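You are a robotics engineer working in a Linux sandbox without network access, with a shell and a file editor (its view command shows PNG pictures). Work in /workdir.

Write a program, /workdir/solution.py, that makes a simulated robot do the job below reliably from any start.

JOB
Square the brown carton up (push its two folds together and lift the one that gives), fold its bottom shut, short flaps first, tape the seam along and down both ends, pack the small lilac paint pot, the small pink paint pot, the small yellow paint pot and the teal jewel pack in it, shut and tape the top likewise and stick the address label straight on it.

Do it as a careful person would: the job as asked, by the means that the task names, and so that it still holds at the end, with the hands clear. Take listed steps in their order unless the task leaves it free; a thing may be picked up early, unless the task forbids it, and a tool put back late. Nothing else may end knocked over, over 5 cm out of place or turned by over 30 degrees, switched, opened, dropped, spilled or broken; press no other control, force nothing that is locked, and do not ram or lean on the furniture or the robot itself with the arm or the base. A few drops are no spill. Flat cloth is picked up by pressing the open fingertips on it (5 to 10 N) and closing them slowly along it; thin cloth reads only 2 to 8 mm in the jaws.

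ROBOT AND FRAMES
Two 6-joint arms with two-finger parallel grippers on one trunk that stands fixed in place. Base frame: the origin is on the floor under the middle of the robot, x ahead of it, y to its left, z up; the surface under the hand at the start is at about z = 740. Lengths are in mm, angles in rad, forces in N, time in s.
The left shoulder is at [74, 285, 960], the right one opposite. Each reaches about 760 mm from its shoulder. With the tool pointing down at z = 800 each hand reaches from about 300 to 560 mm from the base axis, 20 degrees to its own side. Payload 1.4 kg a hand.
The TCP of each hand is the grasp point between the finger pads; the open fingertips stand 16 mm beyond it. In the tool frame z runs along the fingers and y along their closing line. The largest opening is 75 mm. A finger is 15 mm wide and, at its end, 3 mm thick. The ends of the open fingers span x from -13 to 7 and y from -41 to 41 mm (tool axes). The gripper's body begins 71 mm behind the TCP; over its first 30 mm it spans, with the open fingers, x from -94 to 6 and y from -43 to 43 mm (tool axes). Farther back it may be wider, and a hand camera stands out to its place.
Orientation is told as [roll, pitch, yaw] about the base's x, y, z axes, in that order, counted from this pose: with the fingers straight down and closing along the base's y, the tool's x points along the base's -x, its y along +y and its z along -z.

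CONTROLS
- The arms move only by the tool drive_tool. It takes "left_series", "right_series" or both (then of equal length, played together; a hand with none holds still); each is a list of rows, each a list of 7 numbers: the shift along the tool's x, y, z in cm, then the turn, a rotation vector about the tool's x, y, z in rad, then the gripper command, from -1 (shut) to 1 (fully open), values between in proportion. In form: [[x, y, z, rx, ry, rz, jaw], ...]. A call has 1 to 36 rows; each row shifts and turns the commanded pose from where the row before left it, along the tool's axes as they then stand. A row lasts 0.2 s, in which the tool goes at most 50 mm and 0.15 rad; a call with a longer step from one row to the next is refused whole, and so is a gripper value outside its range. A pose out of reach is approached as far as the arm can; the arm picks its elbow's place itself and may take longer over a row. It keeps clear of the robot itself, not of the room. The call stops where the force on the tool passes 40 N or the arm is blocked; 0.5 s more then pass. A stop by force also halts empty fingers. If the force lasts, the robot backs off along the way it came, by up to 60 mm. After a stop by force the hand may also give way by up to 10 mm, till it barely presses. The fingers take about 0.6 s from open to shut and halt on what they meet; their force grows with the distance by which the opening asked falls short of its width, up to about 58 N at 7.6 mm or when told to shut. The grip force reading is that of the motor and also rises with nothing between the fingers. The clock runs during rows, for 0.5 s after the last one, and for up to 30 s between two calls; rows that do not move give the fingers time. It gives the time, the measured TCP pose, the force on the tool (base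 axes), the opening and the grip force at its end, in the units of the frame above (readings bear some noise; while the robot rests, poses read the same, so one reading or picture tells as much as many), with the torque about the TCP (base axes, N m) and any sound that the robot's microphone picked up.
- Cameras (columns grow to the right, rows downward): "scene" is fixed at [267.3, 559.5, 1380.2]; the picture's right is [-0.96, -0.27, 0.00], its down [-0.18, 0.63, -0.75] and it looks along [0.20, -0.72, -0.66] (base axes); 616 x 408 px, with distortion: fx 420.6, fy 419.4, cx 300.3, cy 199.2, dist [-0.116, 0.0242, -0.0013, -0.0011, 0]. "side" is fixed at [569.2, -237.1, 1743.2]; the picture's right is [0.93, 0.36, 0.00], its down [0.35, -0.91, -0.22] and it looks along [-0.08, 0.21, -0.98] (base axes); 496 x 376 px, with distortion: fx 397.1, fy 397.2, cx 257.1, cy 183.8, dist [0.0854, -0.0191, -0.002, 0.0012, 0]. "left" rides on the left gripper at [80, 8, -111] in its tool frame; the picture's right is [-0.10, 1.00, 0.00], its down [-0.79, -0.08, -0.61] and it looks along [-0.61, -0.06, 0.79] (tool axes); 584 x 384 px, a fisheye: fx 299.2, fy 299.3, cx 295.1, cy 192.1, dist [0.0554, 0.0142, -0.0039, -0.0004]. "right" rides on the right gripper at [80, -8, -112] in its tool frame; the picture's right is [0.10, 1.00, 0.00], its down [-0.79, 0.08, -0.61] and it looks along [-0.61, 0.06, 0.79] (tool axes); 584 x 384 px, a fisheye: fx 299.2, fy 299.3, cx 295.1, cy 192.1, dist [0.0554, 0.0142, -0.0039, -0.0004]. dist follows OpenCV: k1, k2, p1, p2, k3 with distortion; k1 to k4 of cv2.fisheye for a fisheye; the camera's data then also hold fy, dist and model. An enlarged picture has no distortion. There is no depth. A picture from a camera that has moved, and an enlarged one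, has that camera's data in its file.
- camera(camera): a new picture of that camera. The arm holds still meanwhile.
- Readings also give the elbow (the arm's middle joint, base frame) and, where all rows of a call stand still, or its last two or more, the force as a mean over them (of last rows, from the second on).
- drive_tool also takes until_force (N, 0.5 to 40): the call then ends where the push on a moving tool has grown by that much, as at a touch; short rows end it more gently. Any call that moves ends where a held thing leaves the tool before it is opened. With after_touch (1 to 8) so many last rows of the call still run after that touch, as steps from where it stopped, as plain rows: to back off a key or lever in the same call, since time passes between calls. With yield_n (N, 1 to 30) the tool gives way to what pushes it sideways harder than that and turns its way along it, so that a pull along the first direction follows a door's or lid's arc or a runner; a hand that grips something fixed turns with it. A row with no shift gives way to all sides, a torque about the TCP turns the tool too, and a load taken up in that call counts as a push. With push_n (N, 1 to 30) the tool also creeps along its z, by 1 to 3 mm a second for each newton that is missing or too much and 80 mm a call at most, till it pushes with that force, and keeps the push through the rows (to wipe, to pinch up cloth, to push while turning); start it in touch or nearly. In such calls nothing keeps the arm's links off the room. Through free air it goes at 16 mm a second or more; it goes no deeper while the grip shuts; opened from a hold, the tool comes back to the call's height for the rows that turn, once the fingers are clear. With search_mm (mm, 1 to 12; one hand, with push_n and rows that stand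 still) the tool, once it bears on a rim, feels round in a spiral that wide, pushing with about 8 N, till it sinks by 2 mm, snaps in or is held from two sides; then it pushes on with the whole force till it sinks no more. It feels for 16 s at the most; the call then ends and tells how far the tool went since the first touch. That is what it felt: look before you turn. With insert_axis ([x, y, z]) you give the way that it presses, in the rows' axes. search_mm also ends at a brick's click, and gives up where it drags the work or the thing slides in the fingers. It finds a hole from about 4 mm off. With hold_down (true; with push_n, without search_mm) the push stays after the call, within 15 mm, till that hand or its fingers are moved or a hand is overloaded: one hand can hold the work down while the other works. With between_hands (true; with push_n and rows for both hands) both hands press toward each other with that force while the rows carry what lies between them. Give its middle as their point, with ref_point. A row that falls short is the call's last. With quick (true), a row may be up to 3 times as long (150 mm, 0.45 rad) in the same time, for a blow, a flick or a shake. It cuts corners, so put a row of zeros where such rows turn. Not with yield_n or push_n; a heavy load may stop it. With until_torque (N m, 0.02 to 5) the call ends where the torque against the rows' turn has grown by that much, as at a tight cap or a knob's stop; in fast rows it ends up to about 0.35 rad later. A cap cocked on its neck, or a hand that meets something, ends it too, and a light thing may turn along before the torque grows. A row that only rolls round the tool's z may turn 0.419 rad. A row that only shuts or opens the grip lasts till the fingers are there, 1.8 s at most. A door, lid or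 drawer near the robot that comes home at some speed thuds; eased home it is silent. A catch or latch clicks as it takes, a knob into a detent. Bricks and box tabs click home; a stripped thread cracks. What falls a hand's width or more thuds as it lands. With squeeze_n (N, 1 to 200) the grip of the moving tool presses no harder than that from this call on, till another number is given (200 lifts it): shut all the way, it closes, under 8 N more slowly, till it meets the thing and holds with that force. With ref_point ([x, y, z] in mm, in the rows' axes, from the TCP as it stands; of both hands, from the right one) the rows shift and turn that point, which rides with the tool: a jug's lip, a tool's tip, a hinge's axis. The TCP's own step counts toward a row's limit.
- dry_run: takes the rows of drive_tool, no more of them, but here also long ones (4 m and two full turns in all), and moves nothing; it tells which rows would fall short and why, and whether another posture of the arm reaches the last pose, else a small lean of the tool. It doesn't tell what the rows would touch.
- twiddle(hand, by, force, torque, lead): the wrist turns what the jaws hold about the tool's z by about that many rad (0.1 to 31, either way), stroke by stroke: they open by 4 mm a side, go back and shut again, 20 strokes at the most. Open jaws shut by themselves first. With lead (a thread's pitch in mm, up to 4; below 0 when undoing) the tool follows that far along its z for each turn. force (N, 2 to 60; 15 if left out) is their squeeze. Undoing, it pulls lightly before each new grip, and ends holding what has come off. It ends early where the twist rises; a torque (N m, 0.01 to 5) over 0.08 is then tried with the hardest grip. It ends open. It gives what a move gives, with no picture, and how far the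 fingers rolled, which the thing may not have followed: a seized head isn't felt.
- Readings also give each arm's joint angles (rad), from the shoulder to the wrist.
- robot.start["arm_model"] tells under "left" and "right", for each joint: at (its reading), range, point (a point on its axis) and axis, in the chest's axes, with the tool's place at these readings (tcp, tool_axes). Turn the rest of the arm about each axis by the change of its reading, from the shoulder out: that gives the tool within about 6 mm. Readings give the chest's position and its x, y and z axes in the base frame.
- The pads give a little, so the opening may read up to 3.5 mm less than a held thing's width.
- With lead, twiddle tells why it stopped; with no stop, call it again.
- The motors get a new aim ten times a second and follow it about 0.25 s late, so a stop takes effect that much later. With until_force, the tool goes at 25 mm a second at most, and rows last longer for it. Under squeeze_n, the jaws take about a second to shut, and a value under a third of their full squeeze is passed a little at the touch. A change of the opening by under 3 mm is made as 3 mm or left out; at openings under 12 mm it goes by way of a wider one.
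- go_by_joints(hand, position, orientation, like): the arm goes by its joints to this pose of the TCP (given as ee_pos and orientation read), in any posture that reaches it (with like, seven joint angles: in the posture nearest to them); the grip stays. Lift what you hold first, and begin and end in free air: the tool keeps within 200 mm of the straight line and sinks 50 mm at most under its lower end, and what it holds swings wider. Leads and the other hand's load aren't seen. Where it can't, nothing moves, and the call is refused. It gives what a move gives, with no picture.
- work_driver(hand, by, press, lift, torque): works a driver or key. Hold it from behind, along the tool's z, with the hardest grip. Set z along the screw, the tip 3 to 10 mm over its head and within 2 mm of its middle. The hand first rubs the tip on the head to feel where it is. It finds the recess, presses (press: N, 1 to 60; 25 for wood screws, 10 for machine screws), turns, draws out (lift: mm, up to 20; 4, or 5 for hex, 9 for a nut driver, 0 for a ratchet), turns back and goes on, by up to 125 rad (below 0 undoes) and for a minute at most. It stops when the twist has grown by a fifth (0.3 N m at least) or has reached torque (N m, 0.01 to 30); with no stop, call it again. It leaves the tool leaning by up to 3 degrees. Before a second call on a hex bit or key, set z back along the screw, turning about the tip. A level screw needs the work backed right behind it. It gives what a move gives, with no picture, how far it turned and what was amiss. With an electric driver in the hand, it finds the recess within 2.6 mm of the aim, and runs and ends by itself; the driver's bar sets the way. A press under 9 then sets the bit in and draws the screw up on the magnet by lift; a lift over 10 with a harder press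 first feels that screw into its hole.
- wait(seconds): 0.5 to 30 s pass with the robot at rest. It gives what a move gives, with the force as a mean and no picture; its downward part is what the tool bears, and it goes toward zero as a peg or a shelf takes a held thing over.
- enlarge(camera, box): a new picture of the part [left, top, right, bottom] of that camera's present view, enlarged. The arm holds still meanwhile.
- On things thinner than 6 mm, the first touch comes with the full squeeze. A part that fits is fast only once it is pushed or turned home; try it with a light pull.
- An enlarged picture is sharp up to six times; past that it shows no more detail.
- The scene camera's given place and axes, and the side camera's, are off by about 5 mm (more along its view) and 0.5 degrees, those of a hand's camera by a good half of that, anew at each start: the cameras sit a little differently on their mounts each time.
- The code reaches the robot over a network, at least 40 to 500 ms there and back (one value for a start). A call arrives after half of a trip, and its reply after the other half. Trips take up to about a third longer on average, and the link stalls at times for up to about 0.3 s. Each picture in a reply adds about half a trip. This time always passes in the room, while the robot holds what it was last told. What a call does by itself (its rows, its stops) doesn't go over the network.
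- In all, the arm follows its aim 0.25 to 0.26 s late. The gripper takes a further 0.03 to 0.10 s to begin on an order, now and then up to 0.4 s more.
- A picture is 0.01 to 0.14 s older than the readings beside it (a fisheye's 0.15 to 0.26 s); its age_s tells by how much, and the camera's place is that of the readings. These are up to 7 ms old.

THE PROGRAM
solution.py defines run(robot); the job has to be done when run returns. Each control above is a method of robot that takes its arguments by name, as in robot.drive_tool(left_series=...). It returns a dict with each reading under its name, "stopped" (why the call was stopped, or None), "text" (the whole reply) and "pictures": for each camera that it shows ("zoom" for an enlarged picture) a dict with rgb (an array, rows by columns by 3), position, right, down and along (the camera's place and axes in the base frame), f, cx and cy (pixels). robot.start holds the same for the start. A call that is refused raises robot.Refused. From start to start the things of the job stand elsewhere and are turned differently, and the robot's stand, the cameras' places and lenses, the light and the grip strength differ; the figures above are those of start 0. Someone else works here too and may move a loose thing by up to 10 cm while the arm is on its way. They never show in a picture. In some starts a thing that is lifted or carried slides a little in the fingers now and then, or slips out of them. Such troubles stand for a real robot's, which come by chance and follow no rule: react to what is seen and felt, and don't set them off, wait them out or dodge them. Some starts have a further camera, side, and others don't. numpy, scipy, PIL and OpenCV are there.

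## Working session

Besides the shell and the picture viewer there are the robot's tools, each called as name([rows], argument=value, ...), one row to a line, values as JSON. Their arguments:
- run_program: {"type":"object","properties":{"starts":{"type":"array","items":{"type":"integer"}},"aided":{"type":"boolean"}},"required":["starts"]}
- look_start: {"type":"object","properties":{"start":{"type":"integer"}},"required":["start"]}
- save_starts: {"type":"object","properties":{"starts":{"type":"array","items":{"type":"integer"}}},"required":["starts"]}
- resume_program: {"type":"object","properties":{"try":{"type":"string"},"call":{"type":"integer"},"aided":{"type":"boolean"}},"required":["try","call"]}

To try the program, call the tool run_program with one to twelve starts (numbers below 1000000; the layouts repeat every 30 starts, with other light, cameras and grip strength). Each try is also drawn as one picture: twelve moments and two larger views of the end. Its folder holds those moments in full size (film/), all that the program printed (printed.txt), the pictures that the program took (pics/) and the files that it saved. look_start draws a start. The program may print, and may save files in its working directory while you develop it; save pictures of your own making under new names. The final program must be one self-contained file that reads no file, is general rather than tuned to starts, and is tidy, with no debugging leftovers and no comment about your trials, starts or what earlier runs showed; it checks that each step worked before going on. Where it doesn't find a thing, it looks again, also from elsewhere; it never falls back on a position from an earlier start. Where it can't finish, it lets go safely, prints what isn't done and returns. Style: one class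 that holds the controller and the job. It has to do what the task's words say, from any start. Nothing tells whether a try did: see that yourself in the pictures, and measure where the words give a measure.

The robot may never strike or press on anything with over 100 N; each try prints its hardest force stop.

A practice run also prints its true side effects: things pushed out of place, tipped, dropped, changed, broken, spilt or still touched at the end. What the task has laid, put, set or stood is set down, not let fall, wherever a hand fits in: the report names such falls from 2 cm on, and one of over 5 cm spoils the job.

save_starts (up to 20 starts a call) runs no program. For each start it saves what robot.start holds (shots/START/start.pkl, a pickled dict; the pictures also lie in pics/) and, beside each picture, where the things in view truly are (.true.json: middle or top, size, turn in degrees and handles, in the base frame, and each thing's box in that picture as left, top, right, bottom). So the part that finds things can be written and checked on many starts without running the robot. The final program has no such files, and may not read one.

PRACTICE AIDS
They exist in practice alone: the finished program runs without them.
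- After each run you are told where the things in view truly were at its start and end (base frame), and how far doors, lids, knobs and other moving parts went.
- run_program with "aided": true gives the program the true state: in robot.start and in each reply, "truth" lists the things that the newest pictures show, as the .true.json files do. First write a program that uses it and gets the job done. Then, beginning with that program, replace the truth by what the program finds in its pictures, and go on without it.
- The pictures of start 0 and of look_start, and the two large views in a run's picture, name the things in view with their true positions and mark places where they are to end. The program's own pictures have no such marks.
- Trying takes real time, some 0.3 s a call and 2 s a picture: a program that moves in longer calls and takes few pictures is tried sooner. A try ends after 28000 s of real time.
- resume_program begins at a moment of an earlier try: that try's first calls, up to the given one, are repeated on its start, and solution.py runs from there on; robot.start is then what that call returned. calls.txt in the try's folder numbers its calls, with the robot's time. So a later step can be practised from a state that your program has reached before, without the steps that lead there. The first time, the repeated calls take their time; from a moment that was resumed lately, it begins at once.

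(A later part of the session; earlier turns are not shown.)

run_program(starts=[45,75,135], aided=true)

```text
start 45: the program ran to its end; ended at 113 s after 64 calls; force stops 7, the hardest at 53 N; side effects: none; picture: runs/123_start45/film.png
truly, at the start (base frame, mm): brown carton middle [283.0, 416.0, 742.0], turned -43.0 degrees; small lilac paint pot middle [522.0, 222.0, 759.0], turned 163.0 degrees; brown carton inside top [253.0, 384.0, 818.0], turned -43.0 degrees; small pink paint pot middle [722.0, 110.0, 759.0], turned 147.0 degrees; small yellow paint pot middle [487.0, 136.0, 759.0], turned -35.0 degrees; teal jewel pack middle [614.0, 128.0, 753.0], turned 94.0 degrees; address label middle [648.0, 282.0, 815.0], turned -30.0 degrees; brown carton left wall middle [258.0, 440.0, 748.0], turned to 2.0 degrees (shut 90.0, open 0.0); brown carton left bottom flap middle [200.0, 378.0, 748.0], turned to 0.0 degrees (shut 90.0, open 0.0); brown carton front bottom flap middle [223.0, 351.0, 742.0], turned to 0.0 degrees (shut 90.0, open 0.0); brown carton left top flap middle [315.0, 503.0, 748.0], turned to 0.0 degrees (shut 90.0, open 0.0); brown carton front top flap middle [344.0, 482.0, 742.0], turned to 0.0 degrees (shut 90.0, open 0.0); brown carton back wall middle [394.0, 315.0, 751.0], turned to 178.0 degrees (shut 90.0, open 0.0); brown carton back bottom flap middle [334.0, 250.0, 751.0], turned to 0.0 degrees (shut 90.0, open 0.0); brown carton back top flap middle [454.0, 381.0, 751.0], turned to 0.0 degrees (shut 90.0, open 0.0); brown carton right bottom flap middle [363.0, 229.0, 744.0], turned to -0.0 degrees (shut 90.0, open 0.0)
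truly, at the end (base frame, mm): brown carton middle [283.0, 416.0, 742.0], turned -43.0 degrees; small lilac paint pot middle [522.0, 222.0, 759.0], turned 163.0 degrees; brown carton inside top [253.0, 384.0, 818.0], turned -43.0 degrees; small pink paint pot middle [722.0, 110.0, 759.0], turned 147.0 degrees; small yellow paint pot middle [487.0, 136.0, 759.0], turned -35.0 degrees; teal jewel pack middle [614.0, 128.0, 753.0], turned 94.0 degrees; address label middle [648.0, 282.0, 815.0], turned -30.0 degrees; brown carton left bottom flap middle [200.0, 378.0, 748.0], turned to 0.0 degrees (shut 90.0, open 0.0); brown carton front bottom flap middle [223.0, 351.0, 742.0], turned to 0.0 degrees (shut 90.0, open 0.0); brown carton left wall middle [258.0, 440.0, 748.0], turned to 2.0 degrees (shut 90.0, open 0.0); brown carton left top flap middle [315.0, 503.0, 748.0], turned to 0.0 degrees (shut 90.0, open 0.0); brown carton front top flap middle [344.0, 482.0, 742.0], turned to 0.0 degrees (shut 90.0, open 0.0); brown carton back bottom flap middle [334.0, 250.0, 751.0], turned to 0.0 degrees (shut 90.0, open 0.0); brown carton back wall middle [394.0, 315.0, 751.0], turned to 178.0 degrees (shut 90.0, open 0.0); brown carton right bottom flap middle [363.0, 229.0, 744.0], turned to -0.0 degrees (shut 90.0, open 0.0); brown carton back top flap middle [454.0, 381.0, 751.0], turned to 0.0 degrees (shut 90.0, open 0.0)
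truly, parts that move: brown carton left wall turns from 90 (shut) to 0 (open) degrees: 2 at the start, 2 to 2 on the way, 2 at the end; brown carton left bottom flap turns from 90 (shut) to 0 (open) degrees: 0 at the start, 0 to 0 on the way, 0 at the end; brown carton front bottom flap turns from 90 (shut) to 0 (open) degrees: 0 at the start, 0 to 0 on the way, 0 at the end; brown carton left top flap turns from 90 (shut) to 0 (open) degrees: 0 at the start, 0 to 0 on the way, 0 at the end; brown carton front top flap turns from 90 (shut) to 0 (open) degrees: 0 at the start, 0 to 0 on the way, 0 at the end; brown carton back wall turns from 90 (shut) to 0 (open) degrees: 178 at the start, 178 to 178 on the way, 178 at the end; brown carton back bottom flap turns from 90 (shut) to 0 (open) degrees: 0 at the start, 0 to 0 on the way, 0 at the end; brown carton back top flap turns from 90 (shut) to 0 (open) degrees: 0 at the start, 0 to 0 on the way, 0 at the end
Trying to square the carton up: the right arm is held up on its way
Trying to square the carton up: the right arm is held up on its way
Trying to square the carton up: the right hand has run into something
Trying to take the hands clear: the right hand has run into something
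Trying to take the hands clear: the right hand has run into something
Trying to take the hands clear: the right hand has run into something
Not done: square the carton up, shut and tape the bottom, turn the carton over, pack the goods, shut and tape the top, stick the label on, put the tape gun back

start 75: the program ran to its end; ended at 109 s after 74 calls; force stops 2, the hardest at 50 N; side effects: none; picture: runs/123_start75/film.png
truly, at the start (base frame, mm): brown carton middle [283.0, 416.0, 742.0], turned -43.0 degrees; small lilac paint pot middle [522.0, 222.0, 759.0], turned 163.0 degrees; brown carton inside top [253.0, 384.0, 818.0], turned -43.0 degrees; small pink paint pot middle [722.0, 110.0, 759.0], turned 147.0 degrees; small yellow paint pot middle [487.0, 136.0, 759.0], turned -35.0 degrees; teal jewel pack middle [614.0, 128.0, 753.0], turned 94.0 degrees; address label middle [648.0, 282.0, 815.0], turned -30.0 degrees; brown carton left wall middle [258.0, 440.0, 748.0], turned to 2.0 degrees (shut 90.0, open 0.0); brown carton back wall middle [394.0, 315.0, 751.0], turned to 178.0 degrees (shut 90.0, open 0.0); brown carton front bottom flap middle [223.0, 351.0, 742.0], turned to 0.0 degrees (shut 90.0, open 0.0); brown carton left bottom flap middle [200.0, 378.0, 748.0], turned to 0.0 degrees (shut 90.0, open 0.0); brown carton back bottom flap middle [334.0, 250.0, 751.0], turned to 0.0 degrees (shut 90.0, open 0.0); brown carton front top flap middle [343.0, 482.0, 742.0], turned to 0.0 degrees (shut 90.0, open 0.0); brown carton left top flap middle [315.0, 503.0, 748.0], turned to 0.0 degrees (shut 90.0, open 0.0); brown carton back top flap middle [454.0, 381.0, 751.0], turned to 0.0 degrees (shut 90.0, open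 0.0); brown carton right bottom flap middle [363.0, 229.0, 744.0], turned to -0.0 degrees (shut 90.0, open 0.0)
truly, at the end (base frame, mm): brown carton middle [283.0, 416.0, 742.0], turned -43.0 degrees; small lilac paint pot middle [522.0, 222.0, 759.0], turned 163.0 degrees; brown carton inside top [253.0, 384.0, 818.0], turned -43.0 degrees; small pink paint pot middle [722.0, 110.0, 759.0], turned 147.0 degrees; small yellow paint pot middle [487.0, 136.0, 759.0], turned -35.0 degrees; teal jewel pack middle [614.0, 128.0, 753.0], turned 94.0 degrees; address label middle [648.0, 282.0, 815.0], turned -30.0 degrees; brown carton left bottom flap middle [200.0, 378.0, 748.0], turned to 0.0 degrees (shut 90.0, open 0.0); brown carton front bottom flap middle [223.0, 351.0, 742.0], turned to 0.0 degrees (shut 90.0, open 0.0); brown carton left wall middle [258.0, 440.0, 748.0], turned to 2.0 degrees (shut 90.0, open 0.0); brown carton left top flap middle [315.0, 503.0, 748.0], turned to 0.0 degrees (shut 90.0, open 0.0); brown carton front top flap middle [343.0, 482.0, 742.0], turned to 0.0 degrees (shut 90.0, open 0.0); brown carton back bottom flap middle [334.0, 250.0, 751.0], turned to 0.0 degrees (shut 90.0, open 0.0); brown carton back wall middle [394.0, 315.0, 751.0], turned to 178.0 degrees (shut 90.0, open 0.0); brown carton right bottom flap middle [363.0, 229.0, 744.0], turned to -0.0 degrees (shut 90.0, open 0.0); brown carton back top flap middle [454.0, 381.0, 751.0], turned to 0.0 degrees (shut 90.0, open 0.0)
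truly, parts that move: brown carton left wall turns from 90 (shut) to 0 (open) degrees: 2 at the start, 2 to 2 on the way, 2 at the end; brown carton back wall turns from 90 (shut) to 0 (open) degrees: 178 at the start, 178 to 178 on the way, 178 at the end; brown carton front bottom flap turns from 90 (shut) to 0 (open) degrees: 0 at the start, 0 to 0 on the way, 0 at the end; brown carton left bottom flap turns from 90 (shut) to 0 (open) degrees: 0 at the start, 0 to 0 on the way, 0 at the end; brown carton back bottom flap turns from 90 (shut) to 0 (open) degrees: 0 at the start, 0 to 0 on the way, 0 at the end; brown carton front top flap turns from 90 (shut) to 0 (open) degrees: 0 at the start, 0 to 0 on the way, 0 at the end; brown carton left top flap turns from 90 (shut) to 0 (open) degrees: 0 at the start, 0 to 0 on the way, 0 at the end; brown carton back top flap turns from 90 (shut) to 0 (open) degrees: 0 at the start, 0 to 0 on the way, 0 at the end
Trying to square the carton up: the right arm is held up on its way
Trying to square the carton up: the right arm is held up on its way
Trying to square the carton up: the right arm is held up on its way
Trying to take the hands clear: the right arm is held up on its way
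Trying to take the hands clear: the right arm is held up on its way
Trying to take the hands clear: the right arm is held up on its way
Not done: square the carton up, shut and tape the bottom, turn the carton over, pack the goods, shut and tape the top, stick the label on, put the tape gun back

start 135: the program ran to its end; ended at 102 s after 64 calls; force stops 1, the hardest at 50 N; side effects: none; picture: runs/123_start135/film.png
truly, at the start (base frame, mm): brown carton middle [283.0, 416.0, 742.0], turned -43.0 degrees; small lilac paint pot middle [522.0, 222.0, 759.0], turned 163.0 degrees; brown carton inside top [253.0, 384.0, 818.0], turned -43.0 degrees; small pink paint pot middle [722.0, 110.0, 759.0], turned 147.0 degrees; small yellow paint pot middle [487.0, 136.0, 759.0], turned -35.0 degrees; teal jewel pack middle [614.0, 128.0, 753.0], turned 94.0 degrees; address label middle [648.0, 282.0, 815.0], turned -30.0 degrees; brown carton front bottom flap middle [223.0, 351.0, 742.0], turned to 0.0 degrees (shut 90.0, open 0.0); brown carton left bottom flap middle [200.0, 378.0, 748.0], turned to 0.0 degrees (shut 90.0, open 0.0); brown carton back bottom flap middle [334.0, 250.0, 751.0], turned to 0.0 degrees (shut 90.0, open 0.0); brown carton left wall middle [258.0, 440.0, 748.0], turned to 2.0 degrees (shut 90.0, open 0.0); brown carton right bottom flap middle [363.0, 229.0, 744.0], turned to -0.0 degrees (shut 90.0, open 0.0); brown carton back wall middle [394.0, 315.0, 751.0], turned to 178.0 degrees (shut 90.0, open 0.0); brown carton front top flap middle [344.0, 482.0, 742.0], turned to 0.0 degrees (shut 90.0, open 0.0); brown carton left top flap middle [315.0, 503.0, 748.0], turned to 0.0 degrees (shut 90.0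, open 0.0); brown carton back top flap middle [454.0, 381.0, 751.0], turned to 0.0 degrees (shut 90.0, open 0.0)
truly, at the end (base frame, mm): brown carton middle [283.0, 416.0, 742.0], turned -43.0 degrees; small lilac paint pot middle [522.0, 222.0, 759.0], turned 163.0 degrees; brown carton inside top [253.0, 384.0, 818.0], turned -43.0 degrees; small pink paint pot middle [722.0, 110.0, 759.0], turned 147.0 degrees; small yellow paint pot middle [487.0, 136.0, 759.0], turned -35.0 degrees; teal jewel pack middle [614.0, 128.0, 753.0], turned 94.0 degrees; address label middle [648.0, 282.0, 815.0], turned -30.0 degrees; brown carton left bottom flap middle [200.0, 378.0, 748.0], turned to 0.0 degrees (shut 90.0, open 0.0); brown carton front bottom flap middle [223.0, 351.0, 742.0], turned to 0.0 degrees (shut 90.0, open 0.0); brown carton left wall middle [258.0, 440.0, 748.0], turned to 2.0 degrees (shut 90.0, open 0.0); brown carton left top flap middle [315.0, 503.0, 748.0], turned to 0.0 degrees (shut 90.0, open 0.0); brown carton front top flap middle [344.0, 482.0, 742.0], turned to 0.0 degrees (shut 90.0, open 0.0); brown carton back bottom flap middle [334.0, 250.0, 751.0], turned to 0.0 degrees (shut 90.0, open 0.0); brown carton back wall middle [394.0, 315.0, 751.0], turned to 178.0 degrees (shut 90.0, open 0.0); brown carton right bottom flap middle [363.0, 229.0, 744.0], turned to -0.0 degrees (shut 90.0, open 0.0); brown carton back top flap middle [454.0, 381.0, 751.0], turned to 0.0 degrees (shut 90.0, open 0.0)
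truly, parts that move: brown carton front bottom flap turns from 90 (shut) to 0 (open) degrees: 0 at the start, 0 to 0 on the way, 0 at the end; brown carton left bottom flap turns from 90 (shut) to 0 (open) degrees: 0 at the start, 0 to 0 on the way, 0 at the end; brown carton back bottom flap turns from 90 (shut) to 0 (open) degrees: 0 at the start, 0 to 0 on the way, 0 at the end; brown carton left wall turns from 90 (shut) to 0 (open) degrees: 2 at the start, 2 to 2 on the way, 2 at the end; brown carton right bottom flap turns from 90 (shut) to 0 (open) degrees: -0 at the start, -0 to -0 on the way, -0 at the end; brown carton back wall turns from 90 (shut) to 0 (open) degrees: 178 at the start, 178 to 178 on the way, 178 at the end; brown carton front top flap turns from 90 (shut) to 0 (open) degrees: 0 at the start, 0 to 0 on the way, 0 at the end; brown carton left top flap turns from 90 (shut) to 0 (open) degrees: 0 at the start, 0 to 0 on the way, 0 at the end
Trying to square the carton up: the right arm is held up on its way
Trying to square the carton up: the right arm is held up on its way
Trying to square the carton up: the right hand has run into something
Trying to take the hands clear: the right hand has run into something
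Trying to take the hands clear: the right hand has run into something
Trying to take the hands clear: the right hand has run into something
Not done: square the carton up, shut and tape the bottom, turn the carton over, pack the goods, shut and tape the top, stick the label on, put the tape gun back
```

```bash
cd /workdir; cp v/final_121.py solution.py; for s in 45 75 135; do echo == $s; cut -c1-210 runs/123_start$s/log.txt | head -40; done; cat src/c_motion.py
```

```text
== 45
#3 note: 'stopped in row 11 (right hand): the arm was blocked; the commanded pose is now the measured one' the right forearm leant on something, up to 22 N stopped in row 11 (right hand): the arm was blocked; t
#6 note: 'stopped in row 6 (right hand): the arm was blocked (forearm on something outside); the commanded pose is now the measured one' the right forearm leant on something, up to 42 N stopped in row 6 (right 
#9 note: 'stopped in row 10 (right hand): the arm was blocked (forearm on something outside); the commanded pose is now the measured one' the right forearm leant on something, up to 28 N stopped in row 10 (righ
#15 note: 'stopped in row 16 (right hand): the arm was blocked; the commanded pose is now the measured one' the right forearm leant on something, up to 19 N stopped in row 16 (right hand): the arm was blocked; 
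#18 note: 'stopped in row 8 (right hand): the arm was blocked; the commanded pose is now the measured one' the right forearm leant on something, up to 30 N stopped in row 8 (right hand): the arm was blocked; th
#24 note: 'stopped in row 9 (right hand): the force on the tool passed its limit at 53 N (the readings are from after the stop); the commanded pose is now the measured one' stopped in row 9 (right hand): the fo
#30 note: 'stopped in row 8 (right hand): the arm was blocked; the commanded pose is now the measured one' the right forearm leant on something, up to 30 N stopped in row 8 (right hand): the arm was blocked; th
#30   saw tape gun (324 719 52°)  m0.89
#30   saw label (651 279 60°)  m0.64 err [ 2.7 -3.2] -0.4°
#30   saw lilac pot (525 219 6°)  m0.92 err [ 2.6 -2.8] 
#30   saw pink pot (726 107 -0°)  m0.89 err [ 3.6 -2.7] 
#30   saw yellow pot (489 133 2°)  m0.90 err [ 2.2 -2.7] 
#30   saw jewel pack (616 125 95°)  m0.75 err [ 2.4 -3.4] 1.2°
#30   saw blank (285 415 138°) [2.] m0.82 err [ 1.9 -0.5] 0.6°
#30 T:  bw=178 lw=2 rw=2 ([253.0, 384.0, 818.0], -43.0) 0
#30   saw card (682 586 51°)  m0.18
== saved find things at call 30 t 41.4
#30 t41 > choose_station blank (438 257 117°) 70
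    station (413 257 109°) via (285 415 109°)
#30 t41 > relocate yellow pot 0
#30 t41 >> take yellow pot 0
#31 note: 'stopped in row 4 (right hand): the arm was blocked; the commanded pose is now the measured one' the right forearm leant on something, up to 21 N stopped in row 4 (right hand): the arm was blocked; th
#33 note: 'stopped in row 20 (right hand): the force on the tool passed its limit at 47 N (the readings are from after the stop); the commanded pose is now the measured one' stopped in row 20 (right hand): the 
#35 note: 'stopped in row 6 (right hand): the force on the tool passed its limit at 45 N (the readings are from after the stop); the commanded pose is now the measured one' stopped in row 6 (right hand): the fo
!! TROUBLE square the carton up HeldUp('the right arm is held up on its way') [('position', 1688), ('make_room', 1677), ('relocate', 1632), ('take', 1533), ('stand_by', 990), ('travel', 979)]
#36 t76 > withdraw
#39 note: 'stopped in row 6 (right hand): the force on the tool passed its limit at 47 N (the readings are from after the stop); the commanded pose is now the measured one' stopped in row 6 (right hand): the fo
#41 note: 'stopped in row 6 (right hand): the force on the tool passed its limit at 40 N (the readings are from after the stop); the commanded pose is now the measured one' stopped in row 6 (right hand): the fo
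#43 note: 'stopped in row 5 (right hand): the force on the tool passed its limit at 40 N (the readings are from after the stop); the commanded pose is now the measured one' stopped in row 5 (right hand): the fo
#44 t89 > withdraw
#46 note: 'stopped in row 5 (right hand): the force on the tool passed its limit at 40 N (the readings are from after the stop); the commanded pose is now the measured one' stopped in row 5 (right hand): the fo
#48 note: None the right forearm leant on something, up to 7 N
#49 note: None the right forearm leant on something, up to 14 N
#50 t97 > withdraw
#52 note: None the right forearm leant on something, up to 17 N
#53 note: None the right forearm leant on something, up to 19 N
#54 t102 > withdraw
#56 note: None the right forearm leant on something, up to 17 N
#57 note: None the right forearm leant on something, up to 19 N
#58 t107 > withdraw
== 75
#3 note: 'stopped in row 10 (right hand): the arm was blocked; the commanded pose is now the measured one' the right forearm leant on something, up to 29 N stopped in row 10 (right hand): the arm was blocked; t
#6 note: 'stopped in row 6 (right hand): the arm was blocked (forearm on something outside); the commanded pose is now the measured one' the right forearm leant on something, up to 42 N stopped in row 6 (right 
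#9 note: 'stopped in row 5 (right hand): the arm was blocked; the commanded pose is now the measured one' the right forearm leant on something, up to 20 N stopped in row 5 (right hand): the arm was blocked; the
#15 note: 'stopped in row 16 (right hand): the arm was blocked (forearm on something outside); the commanded pose is now the measured one' the right forearm leant on something, up to 26 N stopped in row 16 (rig
#18 note: 'stopped in row 7 (right hand): the arm was blocked; the commanded pose is now the measured one' the right forearm leant on something, up to 31 N stopped in row 7 (right hand): the arm was blocked; th
#24 note: 'stopped in row 9 (right hand): the force on the tool passed its limit at 50 N (the readings are from after the stop); the commanded pose is now the measured one' stopped in row 9 (right hand): the fo
#30 note: 'stopped in row 7 (right hand): the arm was blocked; the commanded pose is now the measured one' the right forearm leant on something, up to 20 N stopped in row 7 (right hand): the arm was blocked; th
#30   saw tape gun (315 719 53°)  m0.89
#30   saw label (648 280 60°)  m0.57 err [-0.3 -2.2] 0.2°
#30   saw lilac pot (522 218 3°)  m0.89 err [-0.4 -4.1] 
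#30   saw pink pot (722 109 9°)  m0.87 err [-0.1 -1.1] 
#30   saw yellow pot (487 132 -2°)  m0.86 err [ 0.3 -3.8] 
#30   saw jewel pack (613 126 94°)  m0.72 err [-0.8 -2.1] 0.1°
#30   saw blank (282 413 138°) [1.] m0.81 err [-1.1 -3.5] 0.7°
#30 T:  bw=178 lw=2 rw=2 ([253.0, 384.0, 818.0], -43.0) 0
#30   saw card (644 612 52°)  m0.41
== saved find things at call 30 t 34.1
#30 t34 > choose_station blank (437 253 117°) 70
    station (412 253 109°) via (282 413 109°)
#30 t34 > relocate yellow pot 0
#30 t34 >> take yellow pot 0
#31 note: 'stopped in row 11 (right hand): the force on the tool passed its limit at 40 N (the readings are from after the stop); the commanded pose is now the measured one' the right forearm leant on something
#33 note: 'stopped in row 1 (right hand): the arm was blocked (forearm on something outside); the commanded pose is now the measured one' the right forearm leant on something, up to 30 N stopped in row 1 (right
#34 note: None the right forearm leant on something, up to 5 N
#35 note: 'stopped in row 2 (right hand): the arm was blocked (forearm on something outside); the commanded pose is now the measured one' the right forearm leant on something, up to 42 N stopped in row 2 (right
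#36 note: None the right forearm leant on something, up to 6 N
!! TROUBLE square the carton up HeldUp('the right arm is held up on its way') [('position', 1688), ('make_room', 1677), ('relocate', 1632), ('take', 1533), ('stand_by', 990), ('travel', 979)]
#36 t67 > withdraw
#37 note: None the right forearm leant on something, up to 6 N
#38 note: None the right forearm leant on something, up to 7 N
#39 note: 'stopped in row 2 (right hand): the arm was blocked (forearm on something outside); the commanded pose is now the measured one' the right forearm leant on something, up to 42 N stopped in row 2 (right
#41 note: 'stopped in row 2 (right hand): the arm was blocked (forearm on something outside); the commanded pose is now the measured one' the right forearm leant on something, up to 43 N stopped in row 2 (right
#43 note: 'stopped in row 2 (right hand): the arm was blocked (forearm on something outside); the commanded pose is now the measured one' the right forearm leant on something, up to 42 N stopped in row 2 (right
#44 t77 > withdraw
#45 note: None the right forearm leant on something, up to 6 N
#46 note: 'stopped in row 2 (right hand): the arm was blocked (forearm on something outside); the commanded pose is now the measured one' the right forearm leant on something, up to 44 N stopped in row 2 (right
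#47 note: None the right forearm leant on something, up to 7 N
#48 note: 'stopped in row 2 (right hand): the arm was blocked (forearm on something outside); the commanded pose is now the measured one' the right forearm leant on something, up to 43 N stopped in row 2 (right
#49 note: None the right forearm leant on something, up to 5 N
#50 note: 'stopped in row 2 (right hand): the arm was blocked (forearm on something outside); the commanded pose is now the measured one' the right forearm leant on something, up to 45 N stopped in row 2 (right
== 135
#3 note: 'stopped in row 11 (right hand): the arm was blocked (hand on something outside); the commanded pose is now the measured one' the right forearm leant on something, up to 21 N stopped in row 11 (right h
#6 note: 'stopped in row 6 (right hand): the arm was blocked (forearm on something outside); the commanded pose is now the measured one' the right forearm leant on something, up to 41 N stopped in row 6 (right 
#9 note: 'stopped in row 9 (right hand): the arm was blocked; the commanded pose is now the measured one' the right forearm leant on something, up to 27 N stopped in row 9 (right hand): the arm was blocked; the
#12 note: None the right forearm leant on something, up to 8 N
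#15 note: 'stopped in row 16 (right hand): the arm was blocked; the commanded pose is now the measured one' the right forearm leant on something, up to 31 N stopped in row 16 (right hand): the arm was blocked; 
#18 note: 'stopped in row 7 (right hand): the arm was blocked; the commanded pose is now the measured one' the right forearm leant on something, up to 29 N stopped in row 7 (right hand): the arm was blocked; th
#24 note: 'stopped in row 10 (right hand): the force on the tool passed its limit at 50 N (the readings are from after the stop); the commanded pose is now the measured one' stopped in row 10 (right hand): the 
#30 note: 'stopped in row 8 (right hand): the arm was blocked; the commanded pose is now the measured one' the right forearm leant on something, up to 27 N stopped in row 8 (right hand): the arm was blocked; th
#30   saw tape gun (313 716 53°)  m0.94
#30   saw label (646 278 59°)  m0.68 err [-1.6 -4. ] -0.6°
#30   saw lilac pot (520 218 1°)  m0.88 err [-1.9 -3.5] 
#30   saw pink pot (721 106 0°)  m0.87 err [-1.2 -3.8] 
#30   saw yellow pot (484 133 -3°)  m0.95 err [-2.9 -3.1] 
#30   saw jewel pack (611 123 94°)  m0.76 err [-2.6 -4.6] 0.3°
#30   saw blank (279 411 138°) [2.] m0.87 err [-4.3 -4.7] 0.9°
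#30 T:  bw=178 lw=2 rw=2 ([253.0, 384.0, 818.0], -43.0) 0
#30   saw card (639 606 52°)  m0.32
== saved find things at call 30 t 35.7
#30 t36 > choose_station blank (435 254 118°) 70
    station (385 279 102°) via (324 411 102°)
#30 t36 > relocate yellow pot 0
#30 t36 >> take yellow pot 0
#31 note: 'stopped in row 12 (right hand): the arm was blocked; the commanded pose is now the measured one' the right forearm leant on something, up to 32 N stopped in row 12 (right hand): the arm was blocked; 
#33 note: 'stopped in row 5 (right hand): the arm was blocked; the commanded pose is now the measured one' the right forearm leant on something, up to 38 N stopped in row 5 (right hand): the arm was blocked; th
#34 note: None the right forearm leant on something, up to 5 N
#35 note: 'stopped in row 14 (right hand): the arm was blocked (hand on something outside); the commanded pose is now the measured one' the right forearm leant on something, up to 20 N stopped in row 14 (right 
!! TROUBLE square the carton up HeldUp('the right arm is held up on its way') [('position', 1688), ('make_room', 1677), ('relocate', 1632), ('take', 1533), ('stand_by', 990), ('travel', 979)]
#36 t71 > withdraw
#38 note: None the right forearm leant on something, up to 4 N
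#39 note: 'stopped in row 3 (right hand): the arm was blocked (forearm on something outside); the commanded pose is now the measured one' the right forearm leant on something, up to 25 N stopped in row 3 (right
#41 note: 'stopped in row 3 (right hand): the arm was blocked (forearm on something outside); the commanded pose is now the measured one' the right forearm leant on something, up to 23 N stopped in row 3 (right
#43 note: 'stopped in row 3 (right hand): the arm was blocked (forearm on something outside); the commanded pose is now the measured one' the right forearm leant on something, up to 25 N stopped in row 3 (right
#44 t82 > withdraw
#46 note: 'stopped in row 2 (right hand): the arm was blocked (forearm on something outside); the commanded pose is now the measured one' the right forearm leant on something, up to 24 N stopped in row 2 (right
#48 note: None the right forearm leant on something, up to 23 N
#49 note: None the right forearm leant on something, up to 23 N
#50 t89 > withdraw
#52 note: None the right forearm leant on something, up to 19 N
#53 note: None the right forearm leant on something, up to 20 N
#54 t93 > withdraw
class Packer:
    """The controller and the job."""

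    def __init__(self, robot):
        self.robot = robot
        self.reply = robot.start
        self.fixed = [name for name in robot.start['pictures'] if name not in HANDS]
        self.error = {name: np.zeros(18 if name in HANDS else 6) for name in (*HANDS, *self.fixed)}
        self.mount, self.clear, self.command, self.goal, self.bias = {}, {}, {}, {}, {}
        self.load = dict.fromkeys(HANDS)
        self.contact = dict.fromkeys(HANDS, 10 * UP)
        self.cargo = dict.fromkeys(HANDS)
        self.places, self.things, self.packed, self.heard = {}, {}, [], ''
        self.gun_grip, self.gun_home, self.gun_rest = GUN_GRIP, None, None
        self.table = self.held = self.hold = self.label_skew = None
        self.porter, self.inward = 'right', STILL
        self.station, self.seam, self.stop, self.steer = None, None, None, 0
        self.closed, self.effort, self.slips = {'bottom': 0, 'top': 0}, 1.1, 0
        self.upset, self.adrift = False, set()
        for hand in HANDS:
            p, R = self.reading(hand)
            view = make_view(hand, robot.start['pictures'][hand])
            self.mount[hand] = (view.at - p) @ R, R.T @ view.R
            self.goal[hand] = Way(jaw=OPEN)
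            self.adopt(hand)

    # ------------------------------------------------------------ motion

    def call(self, control, **arguments):
        reply = getattr(self.robot, control)(**arguments)
        if 'left_ee_pos' in reply:
            self.reply = reply
            self.heard += ''.join(line for line in reply['text'].splitlines() if line.startswith('heard'))
< truncated lines 157-163 >
...elf, hand):
        return self.reply[hand + '_width']

    def joints(self, hand):
        """The joints as read, and the torques that they bear."""
        q = inverse(hand, *self.reading(hand))[0]
        beyond = inverse(hand, *self.command[hand])[0] - q
        return q, own_weight(chain(hand, q)) + GAIN * (beyond - np.clip(beyond, -FRICTION, FRICTION) * .7)

    @staticmethod
    def deviation(error, torque):
        """True joint angles less those read."""
        return error[6:12] - FLEX * torque - PLAY * np.tanh(torque / GAIN / .01)

    def true_pose(self, hand, joints, error):
        p, R = chain(hand, joints[0] + self.deviation(error, joints[1]))[:2]
        return BASE[hand] + error[:3] + rot(error[3:6]) @ (p - BASE[hand]), rot(error[3:6]) @ R

    def pose(self, hand):
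        return self.true_pose(hand, self.joints(hand), self.error[hand])

    def solve(self, hand, pose):
        """The true joint angles for a pose, and their margin."""
        shift, tilt = self.error[hand][:3], rot(self.error[hand][3:6])
        return inverse(hand, BASE[hand] + (pose[0] - BASE[hand] - shift) @ tilt, tilt.T @ pose[1])

    def adopt(self, hand, known=True):
        """Take the place where a hand stands as its goal; unless it is known to be so, command it first.

        Where that is refused, the hand is adrift: its commands are off until it is adopted at a freer place.
        """
        self.command[hand] = self.reading(hand)
        self.adrift.discard(hand)
        if not known:
            try:
                self.call('go_by_joints', hand=hand, position=self.reply[hand + '_ee_pos'],
                          orientation=self.reply[hand + '_orientation'])
            except self.robot.Refused:
                self.adrift.add(hand)
        self.bias[hand] = np.zeros(6)
        self.goal[hand] = Way(*self.pose(hand), self.goal[hand].jaw, np.zeros(3))

    def order(self, hand, q, bias, force):
        """The pose to command so that the arm truly stands at q while it exerts the force."""
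        c = chain(hand, q)
        torque = joint_torque(c, c.p + c.R @ self.contact[hand], force)
        if self.load[hand]:
            weight, centre = self.load[hand]
            torque = torque + joint_torque(c, c.p + c.R @ centre, weight * UP)
        q = q + bias + torque / GAIN - self.deviation(self.error[hand], own_weight(c) + torque)
        return chain(hand, np.clip(q, Q_MIN + .004, Q_MAX - .004))[:2]

    @staticmethod
    def between(hand, a, b, count, by_joints=False):
        """So many even steps from pose a to pose b."""
        shares = np.arange(1, count + 1) / count
        if by_joints:
            qa, qb = inverse(hand, *a[:2])[0], inverse(hand, *b[:2])[0]
            return [chain(hand, qa + (qb - qa) * s)[:2] for s in shares[:-1]] + [tuple(b[:2])]
        w = rot_vector(a[1].T @ b[1])
        return [(a[0] + (b[0] - a[0]) * s, a[1] @ rot(w * s)) for s in shares]

    @staticmethod
    def stride(a, b, step, swing):
        return max(norm(b[0] - a[0]) / step, norm(rot_vector(a[1].T @ b[1])) / swing)

    def move(self, left=None, right=None, step=25, swing=.1, by_joints=False, hold=0, **options):
        """Lead the hands together through their waypoints; returns why they stopped, if they did.

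        An arm that ends far behind its command counts as blocked, so such a move ends by dropping the lead for friction.
        """
        routes = {h: w if isinstance(w, list) else [w] for h, w in zip(HANDS, (left, right)) if w is not None}
        paths = {h: [self.goal[h]] for h in routes}
        for i in range(max(map(len, routes.values()))):
            ends = {h: Way(*(old if new is None else new
                             for new, old in zip(Way(*route[min(i, len(route) - 1)]), paths[h][-1])))
                    for h, route in routes.items()}
            count = max(1, *(math.ceil(norm(ends[h].force - paths[h][-1].force) / 3) for h in routes))
            while True:
                legs = {h: self.between(h, paths[h][-1], ends[h], count, by_joints) for h in routes}
                excess = max(self.stride(a, b, step, swing)
                             for h in routes for a, b in zip([paths[h][-1]] + legs[h], legs[h]))
                if excess <= 1.001:
                    break
                count = max(count + 1, int(count * excess))
            for h in routes:
                forces = np.linspace(paths[h][-1].force, ends[h].force, count + 1)[1:]
                paths[h] += [Way(*pose, ends[h].jaw, force) for pose, force in zip(legs[h], forces)]
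        plans, slack = {}, {}
        for h, path in paths.items():
            path += [path[-1]] * hold
            solved = [self.solve(h, way) for way in path]
            if min(margin for _, margin in solved[1:]) < min(solved[0][1], 0) - .06:
                raise Trouble(f'a pose is out of the {h} arm\'s reach')
            bias, plans[h] = self.bias[h], []
            for (before, _), (q, _), way in zip(solved, solved[1:], path[1:]):
                bias = np.clip(bias + 4 * (q - before), np.minimum(bias, -FRICTION), np.maximum(bias, FRICTION))
                plans[h].append((self.order(h, q, bias, way.force), way, bias))
            slack[h] = self.order(h, q, -bias / 2, way.force), way, -bias / 2
        if max(norm(plan[-1][0][0] - plan[-1][1].p) for plan in plans.values()) > 65:
            plans = {h: plan + [plan[-1], slack[h]] for h, plan in plans.items()}
        return self.play(plans, **options)

    def play(self, plans, **options):
        """Send planned commands as rows, in as many calls as they take."""
        rows, states = {h: [] for h in plans}, {h: [] for h in plans}
        now = dict(self.command)
        for steps in zip(*plans.values()):
            count = 1 + int(max(self.stride(now[h], step[0], 49, .147) for h, step in zip(plans, steps)))
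            for h, (command, way, bias) in zip(plans, steps):
                for pose in self.between(h, now[h], command, count):
                    p, R = now[h]
                    rows[h].append(np.r_[(pose[0] - p) @ R / 10, rot_vector(R.T @ pose[1]),
                                         np.clip(2 * way.jaw / OPEN - 1, -1, 1)].tolist())
                    states[h].append((pose, way, bias))
                    now[h] = pose
        for first in range(0, len(rows[h]), 36):
            reply = self.call('drive_tool', **{h + '_series': rows[h][first:first + 36] for h in plans}, **options)
            for h in plans:
                self.command[h], self.goal[h], self.bias[h] = states[h][first:first + 36][-1]
            known = 'commanded pose is now' in reply['text']
            if reply['stopped'] or known or 'out of reach' in reply['text']:
                for h in HANDS if known else plans:
                    self.adopt(h, known and h in plans)
                return reply['stopped'] or 'ended early'
        return None

    def settle(self, *hands, tolerance=1.5, tries=2):
        """Work off what friction leaves between free hands and their goals."""
        for _ in range(tries):
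            plans = {}
            for h in hands:
                way, pose = self.goal[h], self.pose(h)
                if self.stride(pose, way, tolerance, .012) > 1:
                    q, bias = self.solve(h, way)[0], self.bias[h]
                    lack = q - self.solve(h, pose)[0]
                    bias = bias + np.clip(3 * lack, np.minimum(-FRICTION - bias, lack), np.maximum(FRICTION - bias, lack))
                    bias = np.clip(bias, -4 * FRICTION, 4 * FRICTION)
                    plans[h] = [(self.order(h, q, bias, way.force), way, bias)] * 2
            if not plans:
                return
            self.play(plans)

    def anchored(self, hand, legs):
        """Some legs, moved to where a hand has come to rest, so that it no longer strains toward its goal."""
        (p, R), goal = self.pose(hand), self.goal[hand]
        self.goal[hand], self.bias[hand] = goal._replace(p=p, R=R), np.zeros(6)
        return [[shifted(way, p - goal.p, R=R @ goal.R.T @ way.R) for way in leg] for leg in legs]

    def swing_to(self, left=None, right=None, hold=0):
        return self.move(left, right, step=45, swing=.14, by_joints=True, hold=hold)

    def spheres(self, hand, q, way=Way(), true=True):
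        """Spheres that cover an arm in a posture: as it truly stands, or as its controller takes it to."""
        jaw, error = self.goal[hand].jaw if way.jaw is None else way.jaw, self.error[hand]
        if not true:
            return body(chain(hand, q - error[6:12]), jaw)
        spheres = body(chain(hand, q), jaw, self.cargo[hand] if way.cargo is None else way.cargo)
        spheres[:, :3] = BASE[hand] + error[:3] + (spheres[:, :3] - BASE[hand]) @ rot(error[3:6]).T
        return spheres

    def gaps(self, hand, q, way, ignore=()):
        """Room (mm) that a posture leaves to the table, the chest, its own upper arm, the other arm and each thing."""
        def to_robot(spheres, true):
            tool, arm = np.split(spheres, [-len(ARM)])
            theirs = None if other in ignore else self.spheres(other, self.solve(other, self.goal[other])[0], true=true)
            return vec(clearance(spheres, CHEST).min() + 3 + 5 * true, min(clearance(tool, SHOULDER[hand]).min() + 8, apart(tool, arm[:6])),
                       math.inf if theirs is None else apart(spheres, theirs) - (8 if true else 20))

        other, own = OTHER[hand], self.spheres(hand, q, way)
        robot = to_robot(own, True)
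        if robot.min() < 45:
            robot = np.minimum(robot, to_robot(self.spheres(hand, q, way, False), False))
        heights = own[:, 2] - own[:, 3] - TABLE
        if 'table' in ignore:
            heights[:2 * len(FINGER)] += 28
            heights[2 * len(FINGER) + len(PALM):-len(ARM)] += 28
        return np.r_[heights.min(), robot, room(own, [b for name, blocks in self.things.items() if name not in ignore for b in blocks])]

    def ease(self, hand, ways, ignore=(), floor=-math.inf):
        """The least room that some poses leave, with 0.01 rad to a joint's limit counted as 1 mm.

        It is not worked out in full once it falls to the floor.
        """
        least, postures = math.inf, []
        for way in ways:
            q, margin = self.solve(hand, way)
            least = min(least, 100 * margin - 100 * (margin < 0))
            postures.append(q)
            if least <= floor:
                return least
        for q, way in zip(postures, ways):
            least = min(least, self.gaps(hand, q, way, ignore).min())
            if least <= floor:
                break
        return least

    def route(self, hand, way, shyness=.1):
        """Waypoints that lead a hand to a pose round everything known; it draws away from what its ends are close to."""
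        now = self.goal[hand]
        wide = Way(jaw=max(now.jaw, way.jaw or 0))
        start, end = self.solve(hand, now)[0], self.solve(hand, way)[0]
        ends = [(q, self.gaps(hand, q, wide) - 3) for q in (start, end)]
        enough = np.full(len(ends[0][1]), 22.)
        enough[1:4] += 80 * max(shyness - .1, 0)

        def span(a, b):
            return abs((b - a) * vec(400, 400, 400, 240, 200, 160)).max()

        def fits(q):
            need = np.min([gaps + shyness * max(span(q, at) - 25, 0) for at, gaps in ends], 0)
            outreach = (chain(hand, q).origins[4] - BASE[hand]) @ heading(-SIDE[hand] * math.degrees(q[0]))
            bent = q[2] >= min(.7, start[2], end[2])
            return outreach > 70 and bent and (self.gaps(hand, q, wide) >= np.minimum(need, enough)).all()

        def free(a, b):
            return all(fits(a + (b - a) * share) for share in (np.arange(2 + span(a, b) // 12) * .618 + .5) % 1)

        def pose_of(q):
            return Way(*self.true_pose(hand, (q, np.zeros(6)), np.r_[self.error[hand][:6], np.zeros(6)]), way.jaw)

        if free(start, end):
            return [way]
        rng = np.random.default_rng(0)
        seen = [start], [end]
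        lifted = [self.solve(hand, shifted(pose, lift * UP))[0] for lift in (70, 140, 220, 300) for pose in (now, way)]
        for k in range(400 if shyness else 1500):
            q = (start, end, (start + end) / 2)[k % 3] + rng.normal(size=6) * min(.15 + k / 300, .9) + vec(0, -.2, 0, 0, 0, 0)
            q = np.clip(lifted[k] if k < len(lifted) else q, Q_MIN + .1, Q_MAX - .1)
            if not fits(q) or norm(self.solve(hand, pose_of(q))[0] - q) > .1:
                continue
            for side in (0, 1):
                if free(seen[side][0], q):
                    for mate in sorted(seen[1 - side], key=lambda m: norm(m - q) + norm(m - seen[1 - side][0]))[:4]:
                        if free(q, mate):
                            vias = (mate, q) if side else (q, mate)
                            return [pose_of(via) for via in vias if via is not start and via is not end] + [way]
                    seen[side].append(q)
        if shyness:
            return self.route(hand, way, 0)
        raise Trouble(f'the {hand} arm finds no way round the things on the table')

    def travel(self, hold=0, **ways):
        """Take one hand after the other to its pose, first the one whose pose is freer of the other arm.

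        A hand that runs into something goes back the way it came.
        """
        leeway = {hand: self.gaps(hand, self.solve(hand, way)[0], way)[3] for hand, way in ways.items()}
        order = sorted(ways, key=leeway.get, reverse=True)
        if leeway[order[0]] < 12 and len(order) > 1:
            self.stand_by(order[1])
        for hand in order:
            for shyness in (.1, .3, .5):
                start, route = self.goal[hand], self.route(hand, ways[hand], shyness)
                if not self.swing_to(**{hand: route}, hold=hold):
                    break
                if self.load[hand] and not self.holds_gun():
                    raise Slipped('the tape gun has slipped out of the fingers')
            else:
                raise HeldUp(f'the {hand} arm is held up on its way')
            if hand in self.adrift:
                self.adopt(hand, False)
                self.swing_to(**{hand: route[-1]}, hold=hold)
            if self.stride(self.pose(hand), self.goal[hand], 38, .2) > 1:
                self.adopt(hand, False)
                self.swing_to(**{hand: route[-2::-1] + [start]})
                raise HeldUp(f'the {hand} hand has run into something')

    def stand_by(self, hand):
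        if self.stride(self.goal[hand], PARK[hand], 20, .2) > 1:
            self.travel(**{hand: PARK[hand]._replace(jaw=OPEN if self.cargo[hand] is None else 0)})

    def grip(self, hand, jaw, **options):
        return self.move(**{hand: Way(jaw=jaw)}, hold=4, **options)

    def begin(self):
        """Make the commanded poses known, then clear the table's view."""
        for h in HANDS:
            self.adopt(h, False)
        self.swing_to(**PARK)
```

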